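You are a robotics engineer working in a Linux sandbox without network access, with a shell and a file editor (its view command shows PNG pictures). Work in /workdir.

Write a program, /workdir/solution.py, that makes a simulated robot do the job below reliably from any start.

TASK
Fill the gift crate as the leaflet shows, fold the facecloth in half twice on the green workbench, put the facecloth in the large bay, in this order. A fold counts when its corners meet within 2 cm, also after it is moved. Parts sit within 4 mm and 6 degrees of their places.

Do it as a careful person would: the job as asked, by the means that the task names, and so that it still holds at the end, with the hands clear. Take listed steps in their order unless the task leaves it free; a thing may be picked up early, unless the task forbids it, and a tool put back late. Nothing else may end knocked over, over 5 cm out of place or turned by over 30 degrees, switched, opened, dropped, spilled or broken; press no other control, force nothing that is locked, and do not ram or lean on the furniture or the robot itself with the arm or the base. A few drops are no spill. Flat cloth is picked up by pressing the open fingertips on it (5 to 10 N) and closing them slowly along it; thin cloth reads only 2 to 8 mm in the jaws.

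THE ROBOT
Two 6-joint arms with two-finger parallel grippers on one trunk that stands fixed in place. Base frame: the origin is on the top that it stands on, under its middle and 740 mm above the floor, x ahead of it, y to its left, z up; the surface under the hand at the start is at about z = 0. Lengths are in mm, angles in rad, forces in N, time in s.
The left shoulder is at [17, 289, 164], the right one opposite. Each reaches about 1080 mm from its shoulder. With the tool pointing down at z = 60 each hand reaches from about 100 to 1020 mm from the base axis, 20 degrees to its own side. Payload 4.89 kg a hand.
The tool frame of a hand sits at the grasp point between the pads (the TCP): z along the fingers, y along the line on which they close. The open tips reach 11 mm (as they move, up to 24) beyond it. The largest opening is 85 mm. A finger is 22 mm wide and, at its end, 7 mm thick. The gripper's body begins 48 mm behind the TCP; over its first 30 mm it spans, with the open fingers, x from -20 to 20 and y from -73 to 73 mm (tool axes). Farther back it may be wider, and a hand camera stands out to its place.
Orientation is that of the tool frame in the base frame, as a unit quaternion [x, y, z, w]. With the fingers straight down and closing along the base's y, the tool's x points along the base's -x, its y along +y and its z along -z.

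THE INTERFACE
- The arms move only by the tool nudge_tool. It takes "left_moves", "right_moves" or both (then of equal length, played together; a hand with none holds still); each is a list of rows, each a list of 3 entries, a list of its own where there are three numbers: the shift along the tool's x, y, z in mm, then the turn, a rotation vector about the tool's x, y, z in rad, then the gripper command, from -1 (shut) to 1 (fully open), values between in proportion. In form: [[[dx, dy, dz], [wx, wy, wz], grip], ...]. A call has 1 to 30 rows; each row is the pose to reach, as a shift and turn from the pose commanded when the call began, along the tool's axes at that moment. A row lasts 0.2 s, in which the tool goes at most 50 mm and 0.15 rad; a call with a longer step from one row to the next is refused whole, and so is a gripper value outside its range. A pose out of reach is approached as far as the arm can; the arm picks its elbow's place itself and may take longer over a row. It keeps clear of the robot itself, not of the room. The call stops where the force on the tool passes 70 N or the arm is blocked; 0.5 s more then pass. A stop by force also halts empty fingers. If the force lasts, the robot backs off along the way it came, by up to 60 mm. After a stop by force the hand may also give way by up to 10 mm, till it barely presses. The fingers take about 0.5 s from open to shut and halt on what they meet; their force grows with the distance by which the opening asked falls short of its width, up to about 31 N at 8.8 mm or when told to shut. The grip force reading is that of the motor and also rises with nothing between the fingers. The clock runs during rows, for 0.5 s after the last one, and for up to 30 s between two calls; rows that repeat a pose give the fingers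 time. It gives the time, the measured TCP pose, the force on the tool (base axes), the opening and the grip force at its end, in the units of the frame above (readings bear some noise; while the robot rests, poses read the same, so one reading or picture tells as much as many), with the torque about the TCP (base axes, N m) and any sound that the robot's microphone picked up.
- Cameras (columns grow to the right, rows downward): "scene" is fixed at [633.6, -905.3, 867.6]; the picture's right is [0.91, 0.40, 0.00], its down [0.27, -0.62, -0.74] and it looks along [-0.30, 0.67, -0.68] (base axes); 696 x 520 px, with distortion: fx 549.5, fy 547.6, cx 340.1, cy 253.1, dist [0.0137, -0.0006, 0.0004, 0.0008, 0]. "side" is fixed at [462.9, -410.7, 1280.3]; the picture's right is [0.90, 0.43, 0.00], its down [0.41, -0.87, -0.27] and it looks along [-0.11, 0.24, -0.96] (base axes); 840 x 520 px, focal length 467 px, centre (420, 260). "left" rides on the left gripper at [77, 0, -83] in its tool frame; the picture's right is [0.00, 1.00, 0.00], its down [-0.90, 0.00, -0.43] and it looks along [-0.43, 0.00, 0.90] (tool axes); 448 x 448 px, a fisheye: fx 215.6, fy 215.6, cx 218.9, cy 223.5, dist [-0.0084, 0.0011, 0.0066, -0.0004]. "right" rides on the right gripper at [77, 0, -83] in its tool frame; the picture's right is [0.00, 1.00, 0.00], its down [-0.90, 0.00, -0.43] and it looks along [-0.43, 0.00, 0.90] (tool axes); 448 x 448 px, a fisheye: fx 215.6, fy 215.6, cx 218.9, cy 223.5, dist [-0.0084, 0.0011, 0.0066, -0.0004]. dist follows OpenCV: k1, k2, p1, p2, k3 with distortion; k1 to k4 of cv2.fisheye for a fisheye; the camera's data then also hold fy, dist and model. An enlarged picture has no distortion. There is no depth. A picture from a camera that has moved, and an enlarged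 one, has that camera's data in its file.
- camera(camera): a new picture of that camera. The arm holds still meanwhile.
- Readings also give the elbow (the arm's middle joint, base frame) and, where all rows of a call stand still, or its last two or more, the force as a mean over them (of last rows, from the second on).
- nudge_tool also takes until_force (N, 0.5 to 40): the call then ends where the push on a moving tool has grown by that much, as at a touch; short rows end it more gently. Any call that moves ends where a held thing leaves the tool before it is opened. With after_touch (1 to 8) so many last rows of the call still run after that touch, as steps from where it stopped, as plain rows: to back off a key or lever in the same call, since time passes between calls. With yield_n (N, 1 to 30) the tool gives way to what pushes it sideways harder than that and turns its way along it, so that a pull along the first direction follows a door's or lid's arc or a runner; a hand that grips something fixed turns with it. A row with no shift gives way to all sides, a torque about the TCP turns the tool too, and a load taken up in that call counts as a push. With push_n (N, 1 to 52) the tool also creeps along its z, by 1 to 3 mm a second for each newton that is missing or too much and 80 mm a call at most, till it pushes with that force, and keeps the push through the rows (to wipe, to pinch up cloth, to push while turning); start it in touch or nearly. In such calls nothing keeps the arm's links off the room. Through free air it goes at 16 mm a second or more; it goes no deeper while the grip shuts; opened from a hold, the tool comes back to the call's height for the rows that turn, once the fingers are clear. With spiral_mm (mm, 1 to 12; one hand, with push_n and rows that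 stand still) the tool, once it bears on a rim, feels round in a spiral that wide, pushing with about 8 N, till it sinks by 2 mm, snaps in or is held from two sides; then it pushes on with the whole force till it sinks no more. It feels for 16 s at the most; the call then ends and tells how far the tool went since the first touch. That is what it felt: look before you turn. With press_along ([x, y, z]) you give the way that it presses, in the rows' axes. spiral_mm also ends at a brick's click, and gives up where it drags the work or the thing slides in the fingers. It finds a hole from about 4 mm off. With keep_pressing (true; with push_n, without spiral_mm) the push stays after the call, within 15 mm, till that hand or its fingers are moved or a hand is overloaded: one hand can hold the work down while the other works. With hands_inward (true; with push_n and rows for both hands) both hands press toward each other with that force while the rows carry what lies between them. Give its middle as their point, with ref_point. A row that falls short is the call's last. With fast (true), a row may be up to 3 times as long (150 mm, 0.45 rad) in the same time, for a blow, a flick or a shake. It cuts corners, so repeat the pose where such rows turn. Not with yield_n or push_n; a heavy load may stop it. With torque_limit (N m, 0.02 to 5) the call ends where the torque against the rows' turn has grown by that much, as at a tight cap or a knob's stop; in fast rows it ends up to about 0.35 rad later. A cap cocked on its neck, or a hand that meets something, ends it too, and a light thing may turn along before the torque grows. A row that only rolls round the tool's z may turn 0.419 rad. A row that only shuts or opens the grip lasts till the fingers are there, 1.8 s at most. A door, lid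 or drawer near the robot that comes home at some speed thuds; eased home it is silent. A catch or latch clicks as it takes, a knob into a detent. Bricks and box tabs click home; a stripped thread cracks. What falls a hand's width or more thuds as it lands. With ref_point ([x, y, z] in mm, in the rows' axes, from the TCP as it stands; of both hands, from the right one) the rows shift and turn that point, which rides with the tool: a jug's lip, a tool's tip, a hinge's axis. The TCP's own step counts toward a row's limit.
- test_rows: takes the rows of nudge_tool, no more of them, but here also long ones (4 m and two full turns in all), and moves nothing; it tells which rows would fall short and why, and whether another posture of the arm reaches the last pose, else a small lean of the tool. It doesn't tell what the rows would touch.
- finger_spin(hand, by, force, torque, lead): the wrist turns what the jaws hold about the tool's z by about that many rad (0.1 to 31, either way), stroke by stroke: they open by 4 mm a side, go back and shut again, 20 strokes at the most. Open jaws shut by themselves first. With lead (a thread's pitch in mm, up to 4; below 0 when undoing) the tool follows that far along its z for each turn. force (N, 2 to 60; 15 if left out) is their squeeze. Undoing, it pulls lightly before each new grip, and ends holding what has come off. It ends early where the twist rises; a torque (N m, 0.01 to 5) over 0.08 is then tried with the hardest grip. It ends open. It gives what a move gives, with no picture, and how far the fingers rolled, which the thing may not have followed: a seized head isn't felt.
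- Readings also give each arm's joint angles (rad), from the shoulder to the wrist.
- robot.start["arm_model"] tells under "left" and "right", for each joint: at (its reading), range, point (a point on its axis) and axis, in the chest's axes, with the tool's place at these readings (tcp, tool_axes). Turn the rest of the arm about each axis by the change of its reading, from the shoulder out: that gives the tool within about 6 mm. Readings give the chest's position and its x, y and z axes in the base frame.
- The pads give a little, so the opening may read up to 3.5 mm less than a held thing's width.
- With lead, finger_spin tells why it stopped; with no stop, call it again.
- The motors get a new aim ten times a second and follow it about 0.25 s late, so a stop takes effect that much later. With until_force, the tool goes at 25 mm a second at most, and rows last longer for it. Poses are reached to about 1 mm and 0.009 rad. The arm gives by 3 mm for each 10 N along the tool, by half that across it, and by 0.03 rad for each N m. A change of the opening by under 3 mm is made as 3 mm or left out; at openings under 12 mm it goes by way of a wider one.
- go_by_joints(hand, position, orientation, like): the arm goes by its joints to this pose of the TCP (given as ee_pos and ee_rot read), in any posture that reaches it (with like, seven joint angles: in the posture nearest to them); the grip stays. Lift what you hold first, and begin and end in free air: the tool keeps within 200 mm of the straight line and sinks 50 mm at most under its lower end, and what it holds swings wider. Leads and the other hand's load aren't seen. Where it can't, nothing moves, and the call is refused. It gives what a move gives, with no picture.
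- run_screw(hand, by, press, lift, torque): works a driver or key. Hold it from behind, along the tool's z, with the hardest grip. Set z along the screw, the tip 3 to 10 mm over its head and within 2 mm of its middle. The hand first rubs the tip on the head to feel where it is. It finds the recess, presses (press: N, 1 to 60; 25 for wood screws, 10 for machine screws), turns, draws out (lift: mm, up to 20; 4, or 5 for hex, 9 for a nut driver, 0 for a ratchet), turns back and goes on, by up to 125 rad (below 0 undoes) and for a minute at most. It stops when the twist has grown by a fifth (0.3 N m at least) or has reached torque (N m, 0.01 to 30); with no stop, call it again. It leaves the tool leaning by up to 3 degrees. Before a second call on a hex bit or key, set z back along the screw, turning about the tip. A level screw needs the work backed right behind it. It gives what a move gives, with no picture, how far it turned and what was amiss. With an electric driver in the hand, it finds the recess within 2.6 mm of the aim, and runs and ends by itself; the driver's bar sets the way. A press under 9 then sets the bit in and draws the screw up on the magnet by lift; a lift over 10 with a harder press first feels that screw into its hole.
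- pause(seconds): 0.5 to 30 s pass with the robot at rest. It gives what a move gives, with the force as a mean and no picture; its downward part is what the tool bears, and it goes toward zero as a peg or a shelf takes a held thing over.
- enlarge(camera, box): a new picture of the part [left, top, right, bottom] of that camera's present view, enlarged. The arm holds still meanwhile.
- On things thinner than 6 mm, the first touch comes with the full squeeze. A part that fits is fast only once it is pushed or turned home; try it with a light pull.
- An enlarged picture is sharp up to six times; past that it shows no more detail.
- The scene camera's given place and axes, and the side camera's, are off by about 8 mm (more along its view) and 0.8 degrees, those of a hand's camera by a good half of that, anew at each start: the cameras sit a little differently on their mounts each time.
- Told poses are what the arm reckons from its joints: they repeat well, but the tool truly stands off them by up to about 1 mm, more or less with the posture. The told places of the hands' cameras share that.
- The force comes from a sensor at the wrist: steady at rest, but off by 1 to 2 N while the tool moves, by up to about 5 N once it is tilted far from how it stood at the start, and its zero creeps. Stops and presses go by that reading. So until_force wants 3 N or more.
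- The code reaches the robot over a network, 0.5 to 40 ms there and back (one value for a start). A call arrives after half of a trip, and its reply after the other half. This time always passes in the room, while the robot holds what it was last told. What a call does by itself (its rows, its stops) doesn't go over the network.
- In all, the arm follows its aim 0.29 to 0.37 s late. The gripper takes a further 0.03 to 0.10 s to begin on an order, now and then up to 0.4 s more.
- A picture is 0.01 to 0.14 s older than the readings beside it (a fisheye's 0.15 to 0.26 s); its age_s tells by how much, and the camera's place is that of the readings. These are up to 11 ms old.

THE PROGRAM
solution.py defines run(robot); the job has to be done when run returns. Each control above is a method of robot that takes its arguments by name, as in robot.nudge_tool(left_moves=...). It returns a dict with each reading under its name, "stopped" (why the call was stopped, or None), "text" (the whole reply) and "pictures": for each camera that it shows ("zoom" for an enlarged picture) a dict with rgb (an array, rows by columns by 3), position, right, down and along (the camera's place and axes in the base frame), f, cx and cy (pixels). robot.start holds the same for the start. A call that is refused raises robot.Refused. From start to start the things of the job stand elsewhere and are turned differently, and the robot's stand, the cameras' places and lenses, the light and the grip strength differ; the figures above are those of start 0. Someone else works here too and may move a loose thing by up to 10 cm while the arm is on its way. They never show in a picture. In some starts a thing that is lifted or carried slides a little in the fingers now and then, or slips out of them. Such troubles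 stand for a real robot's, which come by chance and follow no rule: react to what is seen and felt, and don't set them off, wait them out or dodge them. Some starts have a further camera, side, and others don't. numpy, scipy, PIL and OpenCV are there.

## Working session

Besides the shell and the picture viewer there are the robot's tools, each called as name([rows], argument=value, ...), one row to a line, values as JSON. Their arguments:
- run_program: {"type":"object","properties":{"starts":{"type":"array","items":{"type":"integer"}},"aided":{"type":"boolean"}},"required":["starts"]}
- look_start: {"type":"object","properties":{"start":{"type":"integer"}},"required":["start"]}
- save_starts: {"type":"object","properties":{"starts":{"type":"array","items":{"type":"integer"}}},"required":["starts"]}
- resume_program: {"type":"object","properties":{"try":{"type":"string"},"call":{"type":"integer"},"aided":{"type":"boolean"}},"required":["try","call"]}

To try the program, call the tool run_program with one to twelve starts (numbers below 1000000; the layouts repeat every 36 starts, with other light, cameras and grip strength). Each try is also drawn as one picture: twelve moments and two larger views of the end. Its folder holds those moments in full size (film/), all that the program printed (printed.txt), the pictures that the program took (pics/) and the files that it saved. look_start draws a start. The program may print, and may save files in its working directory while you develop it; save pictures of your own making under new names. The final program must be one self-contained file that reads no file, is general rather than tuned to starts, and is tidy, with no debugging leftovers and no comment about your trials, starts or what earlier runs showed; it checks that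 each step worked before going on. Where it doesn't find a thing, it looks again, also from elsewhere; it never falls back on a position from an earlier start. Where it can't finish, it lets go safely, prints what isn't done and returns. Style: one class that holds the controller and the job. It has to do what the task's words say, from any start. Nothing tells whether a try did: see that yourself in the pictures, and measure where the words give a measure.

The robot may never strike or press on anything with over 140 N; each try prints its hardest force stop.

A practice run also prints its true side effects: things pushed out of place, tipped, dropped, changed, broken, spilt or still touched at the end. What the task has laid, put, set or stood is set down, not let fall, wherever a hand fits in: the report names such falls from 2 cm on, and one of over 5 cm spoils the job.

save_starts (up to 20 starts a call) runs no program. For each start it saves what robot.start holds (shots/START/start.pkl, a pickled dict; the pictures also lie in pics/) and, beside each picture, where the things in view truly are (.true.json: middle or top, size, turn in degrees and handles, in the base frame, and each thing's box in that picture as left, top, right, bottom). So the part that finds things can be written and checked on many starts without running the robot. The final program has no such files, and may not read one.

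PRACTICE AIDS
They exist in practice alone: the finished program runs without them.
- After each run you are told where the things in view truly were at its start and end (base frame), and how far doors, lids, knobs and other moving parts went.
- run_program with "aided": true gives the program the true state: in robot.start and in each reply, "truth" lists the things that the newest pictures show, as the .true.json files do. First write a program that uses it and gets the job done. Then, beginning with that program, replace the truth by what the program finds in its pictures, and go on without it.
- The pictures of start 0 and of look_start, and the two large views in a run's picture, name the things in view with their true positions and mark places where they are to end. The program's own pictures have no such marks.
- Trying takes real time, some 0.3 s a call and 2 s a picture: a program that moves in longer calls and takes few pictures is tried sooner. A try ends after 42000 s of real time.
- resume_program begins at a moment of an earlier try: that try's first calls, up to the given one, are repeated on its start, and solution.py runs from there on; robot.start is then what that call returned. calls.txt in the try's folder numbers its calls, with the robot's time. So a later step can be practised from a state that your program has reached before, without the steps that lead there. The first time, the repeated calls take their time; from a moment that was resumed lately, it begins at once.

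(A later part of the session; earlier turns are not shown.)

```bash
cd /workdir; ls; ls parts exp tools; wc -l parts/*.py
```

```text
__pycache__
exp
parts
pics
runs
shots
solution.py
start0
tools
view
exp:
40_cloth_035.txt
40_cloth_036.txt
40_cloth_039.txt
40_cloth_040.txt
40_cloth_044.txt
40_cloth_ctx7.txt
c1.py
c10.py
c11.py
c12.py
c13.py
c14.py
c15.py
c16.py
c17.py
c18.py
c2.py
c3.py
c4.py
c5.py
c6.py
c7.py
c8.py
c9.py
d1.py
debug.py
e1.py
e2.py
e3.py
e4.py
lib0.py
state.py
state_020_90.py

parts:
00_head.py
10_motion.py
20_camera.py
25_fit.py
27_find.py
30_scene.py
35_parts.py
40_cloth.py
90_job.py

tools:
arm.py
build.sh
cl.sh
colours.py
cv.py
dev.py
fake.py
k.sh
lanes.sh
last.sh
lay.py
mont.py
off.py
res.py
scatter.py
sj.py
sn.py
sum.py
t_al.py
t_c1.py
t_dims.py
t_div.py
t_f2.py
t_f3.py
t_f4.py
t_f5.py
t_f6.py
t_find.py
t_hit.py
t_k.py
t_k2.py
t_k3.py
t_l12.py
t_lane.py
t_lane2.py
t_leaf.py
t_lying.py
t_map.py
t_plan.py
t_prof.py
t_r1.py
t_strip.py
t_tilt.py
t_way.py
t_x.py
t_y.py
t_y2.py
t_z.py
truth.py
var.py
vv.py
    74 parts/00_head.py
   328 parts/10_motion.py
   117 parts/20_camera.py
   175 parts/25_fit.py
   160 parts/27_find.py
   149 parts/30_scene.py
   431 parts/35_parts.py
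   536 parts/40_cloth.py
    23 parts/90_job.py
  1993 total
```

```bash
cd /workdir; cat parts/40_cloth.py
```

```text
    # ------------------------------------------------------------------ seeing the cloth

    def find_cloth(self):
        """The middle of the cloth, searched for from one place after another."""
        for eye in ((480.0, 330.0), (560.0, 150.0), (420.0, 520.0), (520.0, -80.0)):
            self.travel("left", self.over("left", eye, 540.0, 0.0, 0.3), gap=FULL_GAP)
            view = self.look("left")
            self.widen_bench(view)
            for pixels in self.blobs(view, "pink", 7000.0, 150000.0):
                return self.on_level(view, pixels.mean(axis=0), 10.0) * [1.0, 1.0, 0.0]
        raise RuntimeError("the facecloth was not found")

    def cloth_outline(self, view, level):
        """The outline of the cloth on a level, anticlockwise in steps of 2 mm; None unless the view shows all of it."""
        pink = cv2.resize(self.shade(view, "pink"), None, fx=2, fy=2, interpolation=cv2.INTER_LINEAR) > 0.5
        contours = cv2.findContours(cv2.morphologyEx(pink.astype(np.uint8), cv2.MORPH_OPEN, np.ones((3, 3))),
                                    cv2.RETR_EXTERNAL, cv2.CHAIN_APPROX_NONE)[0]
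        if not contours:
            return None
        outline = self.on_level(view, (max(contours, key=cv2.contourArea)[:, 0] - 0.5) / 2, level)
        area = cv2.contourArea(outline[:, :2].astype(np.float32), True)
        if abs(area) < 7000.0 or not self.visible(view, outline).all():
            return None
        outline = ndimage.gaussian_filter1d(outline[::int(np.sign(area))], 1.5, axis=0, mode="wrap") * [1.0, 1.0, 0.0]
        closed = np.r_[outline, outline[:1]]
        run = np.r_[0.0, np.cumsum(np.linalg.norm(np.diff(closed, axis=0), axis=1))]
        return np.stack([np.interp(np.arange(0.0, run[-1], 2.0), run, column) for column in closed.T], axis=1)

    def see_cloth(self, half=230.0, level=4.0):
        """Look at the cloth from above and give its outline."""
        for _ in range(4):
            middle = self.find_cloth() if self.cloth is None else self.cloth
            eyes = [middle + [x, 0.0, z] for z in (500.0, 440.0) for x in (0.0, -60.0, 60.0, -120.0)]
            views = self.look_from("left", eyes, self.patch(middle, half, half), 0.0)
            outline = self.cloth_outline(views[0], level) if views else None
            self.cloth = None if outline is None else (outline.min(axis=0) + outline.max(axis=0)) / 2
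            if outline is not None and np.linalg.norm(self.cloth - middle) < 70.0:
                return outline
            half = 270.0
        raise RuntimeError("the facecloth cannot be made out")

    def tip(self, outline, index):
        """An outline at one of its places: the lines to both sides, and how much it looks like a corner of the cloth."""
        sides, crookedness = {}, 0.0
        for sense in (1, -1):
            points = outline[(index + sense * np.arange(3, 24)) % len(outline)]
            way = np.linalg.svd(points - points.mean(axis=0), full_matrices=False)[2][0]
            sides[sense] = way * np.sign(way @ (points[-1] - points[0]))
            crookedness += np.std(points @ np.cross(UP, way))
        angle = (self.bearing(sides[-1]) - self.bearing(sides[1])) % (2 * np.pi)
        return {"index": index, "point": outline[index], "sides": sides, "angle": angle,
                "merit": -abs(angle - np.pi / 2) - 0.3 * crookedness}

    @staticmethod
    def inner_angles(outline):
        angles = 0.0
        for steps in (6, 14):
            ahead, behind = np.roll(outline, -steps, axis=0) - outline, np.roll(outline, steps, axis=0) - outline
            angles = angles + (np.arctan2(behind[:, 1], behind[:, 0]) - np.arctan2(ahead[:, 1], ahead[:, 0])) % (2 * np.pi) / 2
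        return angles

    def cloth_tips(self, outline):
        """The pointed places of an outline, the likeliest corner first."""
        angles = self.inner_angles(outline)
        indices = np.flatnonzero((angles == ndimage.minimum_filter1d(angles, 21, mode="wrap")) & (angles < 2.45))
        return sorted((self.tip(outline, index) for index in indices), key=lambda tip: -tip["merit"])

    def neighbours(self, outline):
        """Pairs of places that may be the two ends of one edge, the likeliest first; the outline runs from the one to the other.

        A hem that lies free is as long as the cloth is wide, and has no notch where other folds come over it.
        """
        tips, pairs, notches = self.cloth_tips(outline), [], np.maximum(self.inner_angles(outline) - np.pi - 0.2, 0.0)
        ends = list(itertools.permutations(tips, 2))
        ends += [(tip, self.tip(outline, (tip["index"] + sense * 125) % len(outline)))[::sense] for tip in tips[:2] for sense in (1, -1)]
        for first, second in ends:
            steps = np.arange(1 + (second["index"] - first["index"]) % len(outline))
            if 130.0 < np.linalg.norm(second["point"] - first["point"]) < CLOTH_SIDE + 25.0:
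                worse, better = sorted((first["merit"], second["merit"]))
                pairs.append((0.7 * worse + 1.5 * better - abs(2.0 * len(steps) - CLOTH_SIDE) / 70.0
                              - 2.0 * notches[(first["index"] + steps) % len(outline)].max(), first, second))
        return [pair[1:] for pair in sorted(pairs, key=lambda pair: -pair[0])]

    @staticmethod
    def rectangle(outline):
        """The places where an outline comes nearest to the corners of its bounding rectangle, and how well it fills that."""
        points = outline[:, :2].astype(np.float32)
        frame = cv2.minAreaRect(points)
        indices = np.sort(cdist(cv2.boxPoints(frame), points).argmin(axis=1))
        return outline[indices], cv2.contourArea(points) / np.prod(frame[1])

    # ------------------------------------------------------------------ handling the cloth with both hands

    def pinch_place(self, tip, sense):
        """Where the fingers pinch near a tip, and the way along the held edge, which leaves the tip in this sense."""
        along = tip["sides"][sense]
        inward = self.turn(UP * sense * np.arctan2(PINCH_INSET, PINCH_ASIDE) * min(tip["angle"] / (np.pi / 2), 1.0)) @ along
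        return tip["point"] + np.hypot(PINCH_ASIDE, PINCH_INSET) * inward, along

    def pinch_pose(self, hand, place, along, lean, tilt, flip=0):
        """The pose with the shut fingertips at a place, closing across a way, leant and then tilted."""
        axes = self.turn([*tilt, 0.0]) @ self.axes(self.at(place, None, self.bearing(along) + flip * np.pi, lean))
        return self.pose_of(hand, place - self.tip_reach(0.0) * axes[:, 2], axes)

    def cloth_room(self, hand, pose):
        """The clearance of a hand that works the cloth; its wrist, which lies low when it tilts, keeps well off the things."""
        return self.clearance(hand, pose, PINCH_GAP - 8.0, spare=20.0)

    def leans(self, hand, place, along, free):
        """The leans that a hand may take: to pinch, or where its tilt is not free, only such as keep its fingertips level."""
        leans = [np.zeros(2)] + [self.lean_to(along, angle) for angle in (0.15, -0.15, 0.3, -0.3, 0.45, -0.45, 0.6, -0.6)]
        if free and place[2] > 50.0:
            leans += [self.lean_to(place - self.base(hand), angle) for angle in (0.15, 0.3, 0.45, 0.6)]
        if free and place[2] > 0.0:
            leans += [lean + self.lean_to(np.cross(UP, along), tilt) for lean in leans[:7] for tilt in (0.25, -0.25)]
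        return leans

    def stance(self, places, flips):
        """Poses of the hands for these places, ways and tilts, leant as little as will do; None if no lean helps."""
        options = [[(lean @ lean, hand, self.pinch_pose(hand, place, along, lean, tilt, flips[hand]), {}) for lean in self.leans(hand, place, along, not tilt.any())]
                   for hand, (place, along, tilt) in places.items()]
        for choice in sorted(itertools.product(*options), key=lambda choice: sum(option[0] for option in choice)):
            for _, hand, pose, known in choice:
                if not known:
                    known.update(clear=self.cloth_room(hand, pose) > 5.0, arm=self.arm_spheres(hand, pose, PINCH_GAP))
            if all(option[3]["clear"] for option in choice) and (len(choice) < 2 or self.spheres_apart(choice[0][3]["arm"], choice[1][3]["arm"]) > 32.0):
                return {hand: pose for _, hand, pose, _ in choice}
        return None

    def stances(self, stations, flips):
        """The stances at a row of stations; None unless they and the ways between them are clear."""
        found = []
        for places in stations:
            found.append(self.stance(places, flips))
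            if found[-1] is None:
                return None
        for before, after in zip(found, found[1:]):
            if any(abs(after[hand][5] - pose[5]) > np.pi for hand, pose in before.items()):
                return None
            for share in (0.25, 0.5, 0.75):
                poses = {hand: pose + share * (after[hand] - pose) for hand, pose in before.items()}
                if (min(self.cloth_room(hand, pose) for hand, pose in poses.items()) < 2.0
                        or (len(poses) > 1 and self.arms_apart(poses, PINCH_GAP) < 24.0)):
                    return None
        return found

    def edge(self, corners):
        """The edge from one corner to the next, as its middle and heading; ahead of it, to its left, lies the cloth."""
        return np.r_[(corners[0][:2] + corners[1][:2]) / 2, self.bearing(corners[1] - corners[0])]

    def by_edge(self, edge, along=0.0, ahead=0.0, height=0.0):
        return np.r_[edge[:2], height] + along * self.heading(edge[2]) + ahead * self.heading(edge[2] + np.pi / 2)

    def moved_edge(self, edge, along=0.0, ahead=0.0, turn=0.0):
        return np.r_[self.by_edge(edge, along, ahead)[:2], edge[2] + turn]

    def blend(self, first, second, share):
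        return first + share * (np.r_[second[:2], self.wrap(second[2], first[2])] - first)

    def station(self, offsets, edge, ahead, height, tilt=0.0):
        """The places of hands at these offsets along an edge, so far ahead of it and above it, with the fingertips swung ahead by the tilts."""
        return {hand: (self.by_edge(edge, offset, ahead, height), -np.copysign(1.0, offset) * self.heading(edge[2]),
                       self.lean_to(self.heading(edge[2] + np.pi / 2), angle))
                for (hand, offset), angle in zip(offsets.items(), np.broadcast_to(tilt, len(offsets)))}

    def plan_lead(self, stations, holding=False):
        """Stances for a row of stations, with the hands turned as they hold the cloth or else so that they lean least; None if there are none."""
        plans = filter(None, (self.stances(stations, dict(zip(HANDS, flips))) for flips in itertools.product((0, 1), repeat=2)))
        plans = [plan for plan in plans if not holding or all(abs(pose[5] - self.pose(hand)[5]) < 1.5 for hand, pose in plan[0].items())]
        return min(plans, default=None, key=lambda plan: sum(np.linalg.norm(pose[3:5]) for stance in plan for pose in stance.values()))

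    def in_reach(self, stances):
        """Whether the robot itself finds that its hands can go through these stances from where they stand."""
        moves = {}
        for hand in stances[0]:
            place, axes = self.tool(hand)
            moves[hand + "_moves"] = [self.row(hand, axes.T @ (stance[hand][:3] - place), Rotation.from_matrix(axes.T @ self.axes(stance[hand])).as_rotvec())
                                      for stance in stances]
        try:
            return "every row is in reach" in self.robot.test_rows(**moves)["text"]
        except self.robot.Refused:
            return False

    def begin_lead(self, plans, gap):
        """Bring the open hands over the start of the first of these plans that the robot can follow, and give that plan."""
        for plan in itertools.islice(plans, 6):
            self.come_over(plan["stances"][1], gap)
            if self.in_reach(plan["stances"]):
                return plan
        raise RuntimeError("the hands cannot take the facecloth where it lies")

    def course(self, hand, stations, lean, flip):
        """One hand's poses at a row of stations with one lean throughout, and its arm all along the way; None unless that is clear."""
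        poses = [self.pinch_pose(hand, place, along, self.lean_to(along, lean), tilt, flip) for place, along, tilt in (places[hand] for places in stations)]
        way = poses[::-1] + [pose + share * (after - pose) for pose, after in zip(poses, poses[1:]) for share in (1 / 3, 2 / 3)]
        if np.abs(np.diff(poses, axis=0)[:, 5]).max() > np.pi or not all(self.cloth_room(hand, pose) > 4.0 for pose in way):
            return None
        return {"hand": hand, "lean": lean, "poses": poses, "arms": [self.arm_spheres(hand, pose, PINCH_GAP) for pose in way]}

    def steady_leads(self, stations):
        """Rows of stances for a row of stations in which each hand keeps its lean, the least leant first."""
        options = []
        for hand in list(stations[0])[::-1]:
            courses = (self.course(hand, stations, lean, flip) for lean in (0.0, 0.15, -0.15, 0.3, -0.3, 0.45, -0.45, 0.6, -0.6) for flip in (0, 1))
            options.insert(0, list(filter(None, courses)))
            if not options[0]:
                return
        for choice in sorted(itertools.product(*options), key=lambda choice: sum(course["lean"]**2 for course in choice)):
            if len(choice) < 2 or all(self.spheres_apart(*arms) > 26.0 for arms in zip(choice[0]["arms"], choice[1]["arms"])):
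                yield [{course["hand"]: course["poses"][number] for course in choice} for number in range(len(stations))]

    def station_room(self, places):
        """The room of both arms at a station, with the leans that suit best."""
        options = []
        for hand, (place, along, tilt) in places.items():
            poses = {lean: self.pinch_pose(hand, place, along, self.lean_to(along, lean), tilt) for lean in (0.0, 0.2, 0.45)}
            options.append([(self.clearance(hand, pose, PINCH_GAP), lean, self.arm_spheres(hand, pose, PINCH_GAP)) for lean, pose in poses.items()])
        return max(min(left[0], right[0], self.spheres_apart(left[2], right[2]) - 25.0) - 10.0 * (left[1] + right[1])
                   if min(left[0], right[0]) > -50.0 else -100.0 for left, right in itertools.product(*options))

    def bench_free(self, line, depth):
        """How much bare bench lies around cloth of this depth that is laid ahead of a line."""
        others = np.r_[self.obstacles["crate"][::3], self.obstacles["leaflet"][:29], self.rings([(0.0, 110.0)]) + self.base("left")]
        half, axes, middle = np.array([CLOTH_SIDE / 2, depth / 2]), self.turn(UP * line[2]), self.by_edge(line, 0.0, depth / 2)
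        return min(self.bench_room(middle + self.patch(0.0, *half) @ axes.T), (np.abs((others - middle) @ axes)[:, :2] - half).max(axis=1).min())

    def lane_station(self, lane, width, along, height):
        """Both hands across a lane, the right one near its edge."""
< truncated lines 230-312 >
...dth}
                    break

    def spread(self, outline):
        """Lift the cloth by what seems an edge, pull that straight, draw the cloth down in the lane and smooth the pinched pleats out."""
        plan = self.begin_lead(self.spread_plans(outline), PINCH_GAP)
        self.pinch(plan["stances"][0], 7.0)
        self.carry(plan["stances"][1:2])
        self.carry(plan["stances"][2:3])
        across, pose, wide = self.heading(self.lane[2] + np.pi / 2), self.pose("left"), CLOTH_SIDE - 2 * PINCH_ASIDE
        self.move("left", self.shifted(pose, (wide + 45.0 - plan["width"]) * across), step=5.0, until_force=4.0)
        width = plan["width"] + (self.pose("left") - pose)[:3] @ across - 6.0
        hanging = [self.lane_station(self.lane, width, plan["along"], wide + 30.0)]
        plans = (self.plan_lead(hanging + self.spread_path(width, plan["sense"], shorter), holding=True) for shorter in (0.0, 30.0, 60.0, 100.0))
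        stances = next((stances for stances in plans if stances and self.in_reach(stances[:-1])), None)
        if stances is None:
            raise RuntimeError("the hands cannot draw the facecloth down")
        self.lead(stances[:-3])
        self.lead(stances[-3:-1], 10.0)
        forward = plan["sense"] * self.heading(self.lane[2])
        self.work_jaws(HANDS, PINCH_GAP + 2.0, -forward, 7.0)
        self.drive({hand: [self.shifted(self.pose(hand), 25.0 * forward)] for hand in HANDS}, step=7.0, push_n=4.0)
        self.rise(HANDS)
        self.cloth = self.by_edge(self.lane, 0.0, CLOTH_SIDE / 2)

    def tug_plans(self, outline, outward):
        """Plans for the left hand to take a tip of the cloth, the farthest out in a direction first, and to draw it across the lane."""
        for tip in sorted(self.cloth_tips(outline), key=lambda tip: -tip["point"] @ outward):
            inward = self.unit(tip["sides"][1] + tip["sides"][-1])
            start = np.r_[tip["point"][:2], self.bearing(inward) - np.pi / 2]
            for beyond in (140.0, 70.0):
                end = np.r_[(self.by_edge(self.lane, 0.0, CLOTH_SIDE / 2) + beyond * inward)[:2], start[2]]
                path = [(start, 14.0, 0.0), (start, 14.0, 90.0), (start, 60.0, 110.0), (self.blend(start, end, 0.6), 0.0, 170.0), (end, 0.0, 25.0)]
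                for stances in itertools.islice(self.steady_leads([self.station({"left": 0.0}, *stop) for stop in path]), 1):
                    yield {"stances": stances, "inward": inward}

    def tug(self, outline, outward):
        """Peel the top layer up at a tip and draw it over the rest, which opens a fold and brings the cloth into the lane."""
        plan = self.begin_lead(self.tug_plans(outline, outward), PINCH_GAP)
        self.touch(plan["stances"][0])
        self.work_jaws(["left"], 0.0, plan["inward"], 6.0)
        self.carry(plan["stances"][2:4], 18.0)
        self.lay_down(plan["stances"][4:], plan["inward"])
        self.cloth = self.by_edge(self.lane, 0.0, CLOTH_SIDE / 2)

    def let_cloth_go(self):
        """Set the cloth down on the bare bench, wherever the hands have got to with it, and take them off it."""
        poses = {hand: self.pose(hand) for hand in HANDS if self.gap[hand] == 0.0}
        if poses:
            way = self.by_edge(self.lane, 0.0, CLOTH_SIDE / 2) - np.mean(list(poses.values()), axis=0)[:3]
            for share in (0.0, 0.3, 0.6, 1.0):
                low = {hand: self.at(pose[:3] + share * way, 55.0, pose[5]) for hand, pose in poses.items()}
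                if all(self.clearance(hand, pose) > 10.0 for hand, pose in low.items()):
                    break
            self.drive({hand: [self.at(low[hand], max(pose[2], 120.0), pose[5], pose[3:5]), low[hand]] for hand, pose in poses.items()}, step=22.0)
            self.set_gap(list(poses), PINCH_GAP, rows=2)
        for hand in HANDS:
            if self.pose(hand)[2] < 130.0:
                self.move(hand, self.at(self.pose(hand), 150.0, self.pose(hand)[5]), step=25.0)

    def corner_near(self, view, guess, outward, level=4.0):
        """The outermost point of the cloth in a level direction, near a guess; None if no corner is seen there."""
        span = np.arange(-55.0, 56.0)
        points = guess + np.stack(np.broadcast_arrays(span[:, None], span[None, :], level), axis=-1)
        pink = ndimage.binary_opening(self.sample(self.shade(view, "pink"), self.project(view, points)) > 0.5, np.ones((3, 3)))
        if not 0.02 < pink.mean() < 0.75:
            return None
        corner = points[pink][np.argsort(points[pink] @ outward)[-8:]].mean(axis=0) * [1.0, 1.0, 0.0]
        return corner if np.abs(corner - guess).max() < 50.0 and self.visible(view, corner + self.patch(0.0, 8.0, 8.0)).all() else None

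    def see_ends(self, hands, ends, level):
        """How far the ends of an edge of the cloth lie from where they are expected, as these hands see them."""
        edge, shifts = self.edge(ends), []
        for hand, end, sign in zip(hands, ends, (-1.0, 1.0)):
            found = self.corner_near(self.look(hand, end, 60.0), end, self.by_edge(edge, sign, -1.0) - self.by_edge(edge), level)
            shifts += [] if found is None else [found - end]
        self.report("ends", ends, shifts)
        if not shifts or np.linalg.norm(shifts, axis=1).min() > 16.0:
            self.cloth = None
            raise RuntimeError("the facecloth does not lie as it did")
        return np.mean([shift for shift in shifts if np.linalg.norm(shift) <= 16.0], axis=0)

    def lay_down(self, stances, way, gap=34.0):
        """Set a held edge down, open the fingers and draw them off in the way that the edge is to fall."""
        self.carry(stances, 12.0)
        self.set_gap(list(stances[0]), gap, rows=3)
        self.lead([{hand: self.shifted(self.pose(hand), out * way + rise * UP) for hand in stances[0]} for out, rise in ((22.0, 14.0), (26.0, 90.0))], 16.0)

    def ahead_of(self, line, width, depth):
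        """The corners of cloth that lies ahead of a line, from the edge on that line on."""
        return np.array([self.by_edge(line, along * width / 2, ahead * depth) for along, ahead in ((-1, 0), (1, 0), (1, 1), (-1, 1))])

    def first_folds(self, corners, line):
        """Plans to pinch the cloth in the middle of two opposite edges, lift it till its halves hang together, and draw them down from a line.

        The left hand takes the edge between the first two corners. Layers shift against each other by as much as they are bent:
        the pinch lies off the middle to allow for that in this fold, and askew to allow for it in the next.
        """
        middles = (corners[2] + corners[3]) / 2, (corners[0] + corners[1]) / 2
        half, length, tilt = np.linalg.norm(middles[1] - middles[0]) / 2, CLOTH_SIDE / 2 - P["gap1"] / 2 + 5.0, -P["tilt1"]
        crease, offsets = self.moved_edge(self.edge(middles), 0.0, P["aim1"]), {"left": half - PINCH_ASIDE, "right": PINCH_ASIDE - half}
        path = [(crease, 0.0, 0.0), (crease, 0.0, 90.0), (crease, 0.0, length + 35.0), (self.blend(crease, line, 0.5), 0.0, length + 45.0, tilt / 2),
                (line, -15.0, length + 45.0, tilt), (line, -10.0, length + 12.0, tilt), (line, 0.42 * length, 0.8 * length, tilt),
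                (line, 0.8 * length, 66.0, tilt), (line, length + 2.0, 26.0, tilt)]
        for stances in itertools.islice(self.steady_leads([self.station(offsets, *stop) for stop in path]), 2):
            yield {"stances": stances, "line": line}

    def first_fold(self, corners, plans):
        """Fold the flat cloth to a strip; gives the line along which its hems lie."""
        plan, low = self.begin_lead(plans, P["gap1"]), {}
        stances = plan["stances"]
        for hand, ends in zip(HANDS, (corners[:2], corners[2:])):
            pose = self.shifted(stances[0][hand], self.see_ends((hand, hand), ends, 4.0))
            low[hand] = self.at(pose, None, pose[5] - P["shift"] / (P["gap1"] + 7.0), pose[3:5])
        self.pinch(low, 7.0)
        self.carry([self.moved(low, UP * 90.0)], 16.0)
        self.carry(stances[2:5], 16.0)
        self.carry(stances[5:8], 14.0)
        self.lay_down(stances[8:], self.heading(plan["line"][2] + np.pi / 2))
        self.cloth = self.by_edge(plan["line"], 0.0, CLOTH_SIDE / 4)
        return plan["line"]

    def second_folds(self, corners):
        """Plans to take the strip by one end and lead that in an arc onto the other. Its hems run from the first corner to the second."""
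        width = np.linalg.norm(corners[2] + corners[3] - corners[0] - corners[1]) / 2
        start, goal = (self.moved_edge(np.r_[end[:2], self.bearing(corners[1] - corners[0]) - np.pi / 2], -width / 2) for end in corners[:2])
        offsets, reach, flap = {"left": width / 2 - P["aside2"], "right": P["aside3"] - width / 2}, P["reach2"], P["flap2"]
        path = [(start, reach - P["gap2"] / 2, height, P["tilt2"]) for height in (0.0, 80.0)] + [(start, reach + 20.0, 45.0, P["tilt2"])]
        path += [(start, ahead, height) for ahead, height in ((95.0, 88.0), (155.0, 106.0), (215.0, 90.0))] + [(goal, -flap - 20.0, 58.0), (goal, -flap, 24.0)]
        for stances in itertools.islice(self.steady_leads([self.station(offsets, *stop) for stop in path]), 2):
            yield {"stances": stances, "line": self.moved_edge(goal, turn=np.pi)}

    def close_corner(self, corners, number, level):
        """A corner of the cloth, seen from close above."""
        outward = sum(self.unit(corners[number] - corners[(number + step) % 4]) for step in (1, -1))
        eyes = [corners[number] + out * outward + UP * height for height in (210.0, 260.0) for out in (0.0, 30.0, -30.0)]
        views = self.look_from("left", eyes, self.patch(corners[number], 60.0, 60.0), 0.0)
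        corner = self.corner_near(views[0], corners[number], outward, level) if views else None
        if corner is None or np.linalg.norm(corner - corners[number]) > 25.0:
            self.cloth = None
            raise RuntimeError("the facecloth does not lie as it did")
        return corner

    def second_fold(self, corners):
        """Fold the strip in half; gives the line along which its ends lie."""
        corners = np.array([self.close_corner(corners, number, 8.0) for number in (1, 0)][::-1] + list(corners[2:]))
        self.report("hem", corners[:2], np.linalg.norm(corners[1] - corners[0]))
        plan, way = self.begin_lead(self.second_folds(corners), P["gap2"]), self.unit(corners[1] - corners[0])
        stances = plan["stances"]
        self.touch(stances[0])
        self.work_jaws(HANDS, 0.0, way, P["push2"])
        self.carry(stances[2:4], 16.0)
        self.carry(stances[4:7], 16.0)
        self.lay_down(stances[7:], way)
        self.cloth = self.by_edge(plan["line"], 0.0, CLOTH_SIDE / 4)
        return plan["line"]

    def folds_shown(self, outline):
        """How many neat folds an outline shows, 0 for cloth that lies flat; None for any other shape."""
        corners, fill = self.rectangle(outline)
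        sides = np.sort(np.linalg.norm(corners - np.roll(corners, 1, axis=0), axis=1))
        if sides[0] > 277.0 and fill > 0.93:
            return 0
        if sides[0] > 120.0 and sides[1] < 156.0 and sides[1] - sides[0] < 17.0 and sides[2] > 280.0 and fill > 0.91:
            return 1
        if sides[0] > 118.0 and sides[3] < 175.0 and fill > 0.85:
            return 2
        return None

    def facing(self, outline, way):
        """The corners of the cloth, beginning with those of the edge that faces a way."""
        corners = self.rectangle(outline)[0]
        return np.roll(corners, -np.argmax((corners + np.roll(corners, -1, axis=0)) @ way), axis=0)

    def fold_cloth(self):
        """Spread the cloth and fold it twice; a fold that does not come out neat is opened again. Gives the line of the last fold's ends."""
        lines, failures, doubled = [], 0, 0
        for attempt in range(40):
            self.stand_by()
            outline = self.see_cloth(level=(4.0, 8.0, 15.0)[len(lines)])
            shown = self.folds_shown(outline) if failures < 2 else None
            open_side = -sum(self.heading(line[2] + np.pi / 2) for line in lines)
            try:
                if shown == len(lines) == 2:
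                    return lines[1]
                if shown == len(lines) == 1:
                    corners = self.facing(outline, open_side)
                    lines.append(self.fold(corners, self.second_folds(corners), P["gap2"], 8.0))
                elif shown == 0:
                    corners = self.facing(outline, self.heading(self.lane[2] + np.pi / 2))
                    lines = [self.fold(corners, self.first_folds(corners), P["gap1"], 4.0)]
                elif lines or doubled > 2 or failures > 2:
                    outward, lines, doubled = open_side if lines else self.heading(2.4 * attempt), [], 0
                    self.tug(outline, outward)
                else:
                    doubled = doubled + 1 if cv2.contourArea(outline[:, :2].astype(np.float32)) < 0.6 * CLOTH_SIDE**2 else 0
                    self.spread(outline)
                failures = 0
            except RuntimeError:
                failures += 1
                self.let_cloth_go()
        raise RuntimeError("the facecloth could not be folded neatly")

    def put_away_plans(self, corners):
        """Plans to take the folded cloth by the crease between its first two corners and trail it over the left wall into the large bay."""
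        crate, start = self.things["crate"], self.moved_edge(self.edge(corners), 0.0, P["reach3"])
        wall = np.r_[self.placed(crate, [27.0, CRATE_HALF[1], 0.0])[:2], self.bearing(crate["axes"][:, 0])]
        entry, open_place = self.moved_edge(wall, 0.0, 65.0), self.moved_edge(start, 0.0, -P["gap3"] / 2)
        path = [(open_place, 0.0, 0.0), (open_place, 0.0, 90.0), (start, -8.0, 28.0), (self.blend(start, entry, 0.5), 0.0, 30.0), (entry, 0.0, 36.0),
                (wall, 30.0, 64.0), (wall, -20.0, 66.0), (wall, -65.0, 52.0), (wall, -105.0, 36.0), (wall, -145.0, CRATE_FLOOR + 23.0)]
        for hand in HANDS:
            stations = [self.station({hand: 0.0}, *stop, P["tilt3"]) for stop in path]
            yield from ({"stances": stances} for stances in itertools.islice(self.steady_leads(stations), 3))

    def put_away(self, corners):
        """The inner fingertip holds the folded cloth down while the outer one turns its crease up against it; then it is trailed into the bay."""
        stances = self.begin_lead(self.put_away_plans(corners), P["gap3"])["stances"]
        hand, = stances[0]
        self.see_ends((hand, hand), corners[:2], 15.0)
        self.touch(stances[0])
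        self.work_jaws([hand], 0.0, self.heading(self.edge(corners)[2] + np.pi / 2), P["push3"])
        self.carry(stances[2:5], 14.0)
        self.carry(stances[5:9], 12.0)
        self.lay_down(stances[9:], -self.things["crate"]["axes"][:, 1] * 0.5, 44.0)
        self.cloth = self.placed(self.things["crate"], [27.0, 0.0, 0.0])
```

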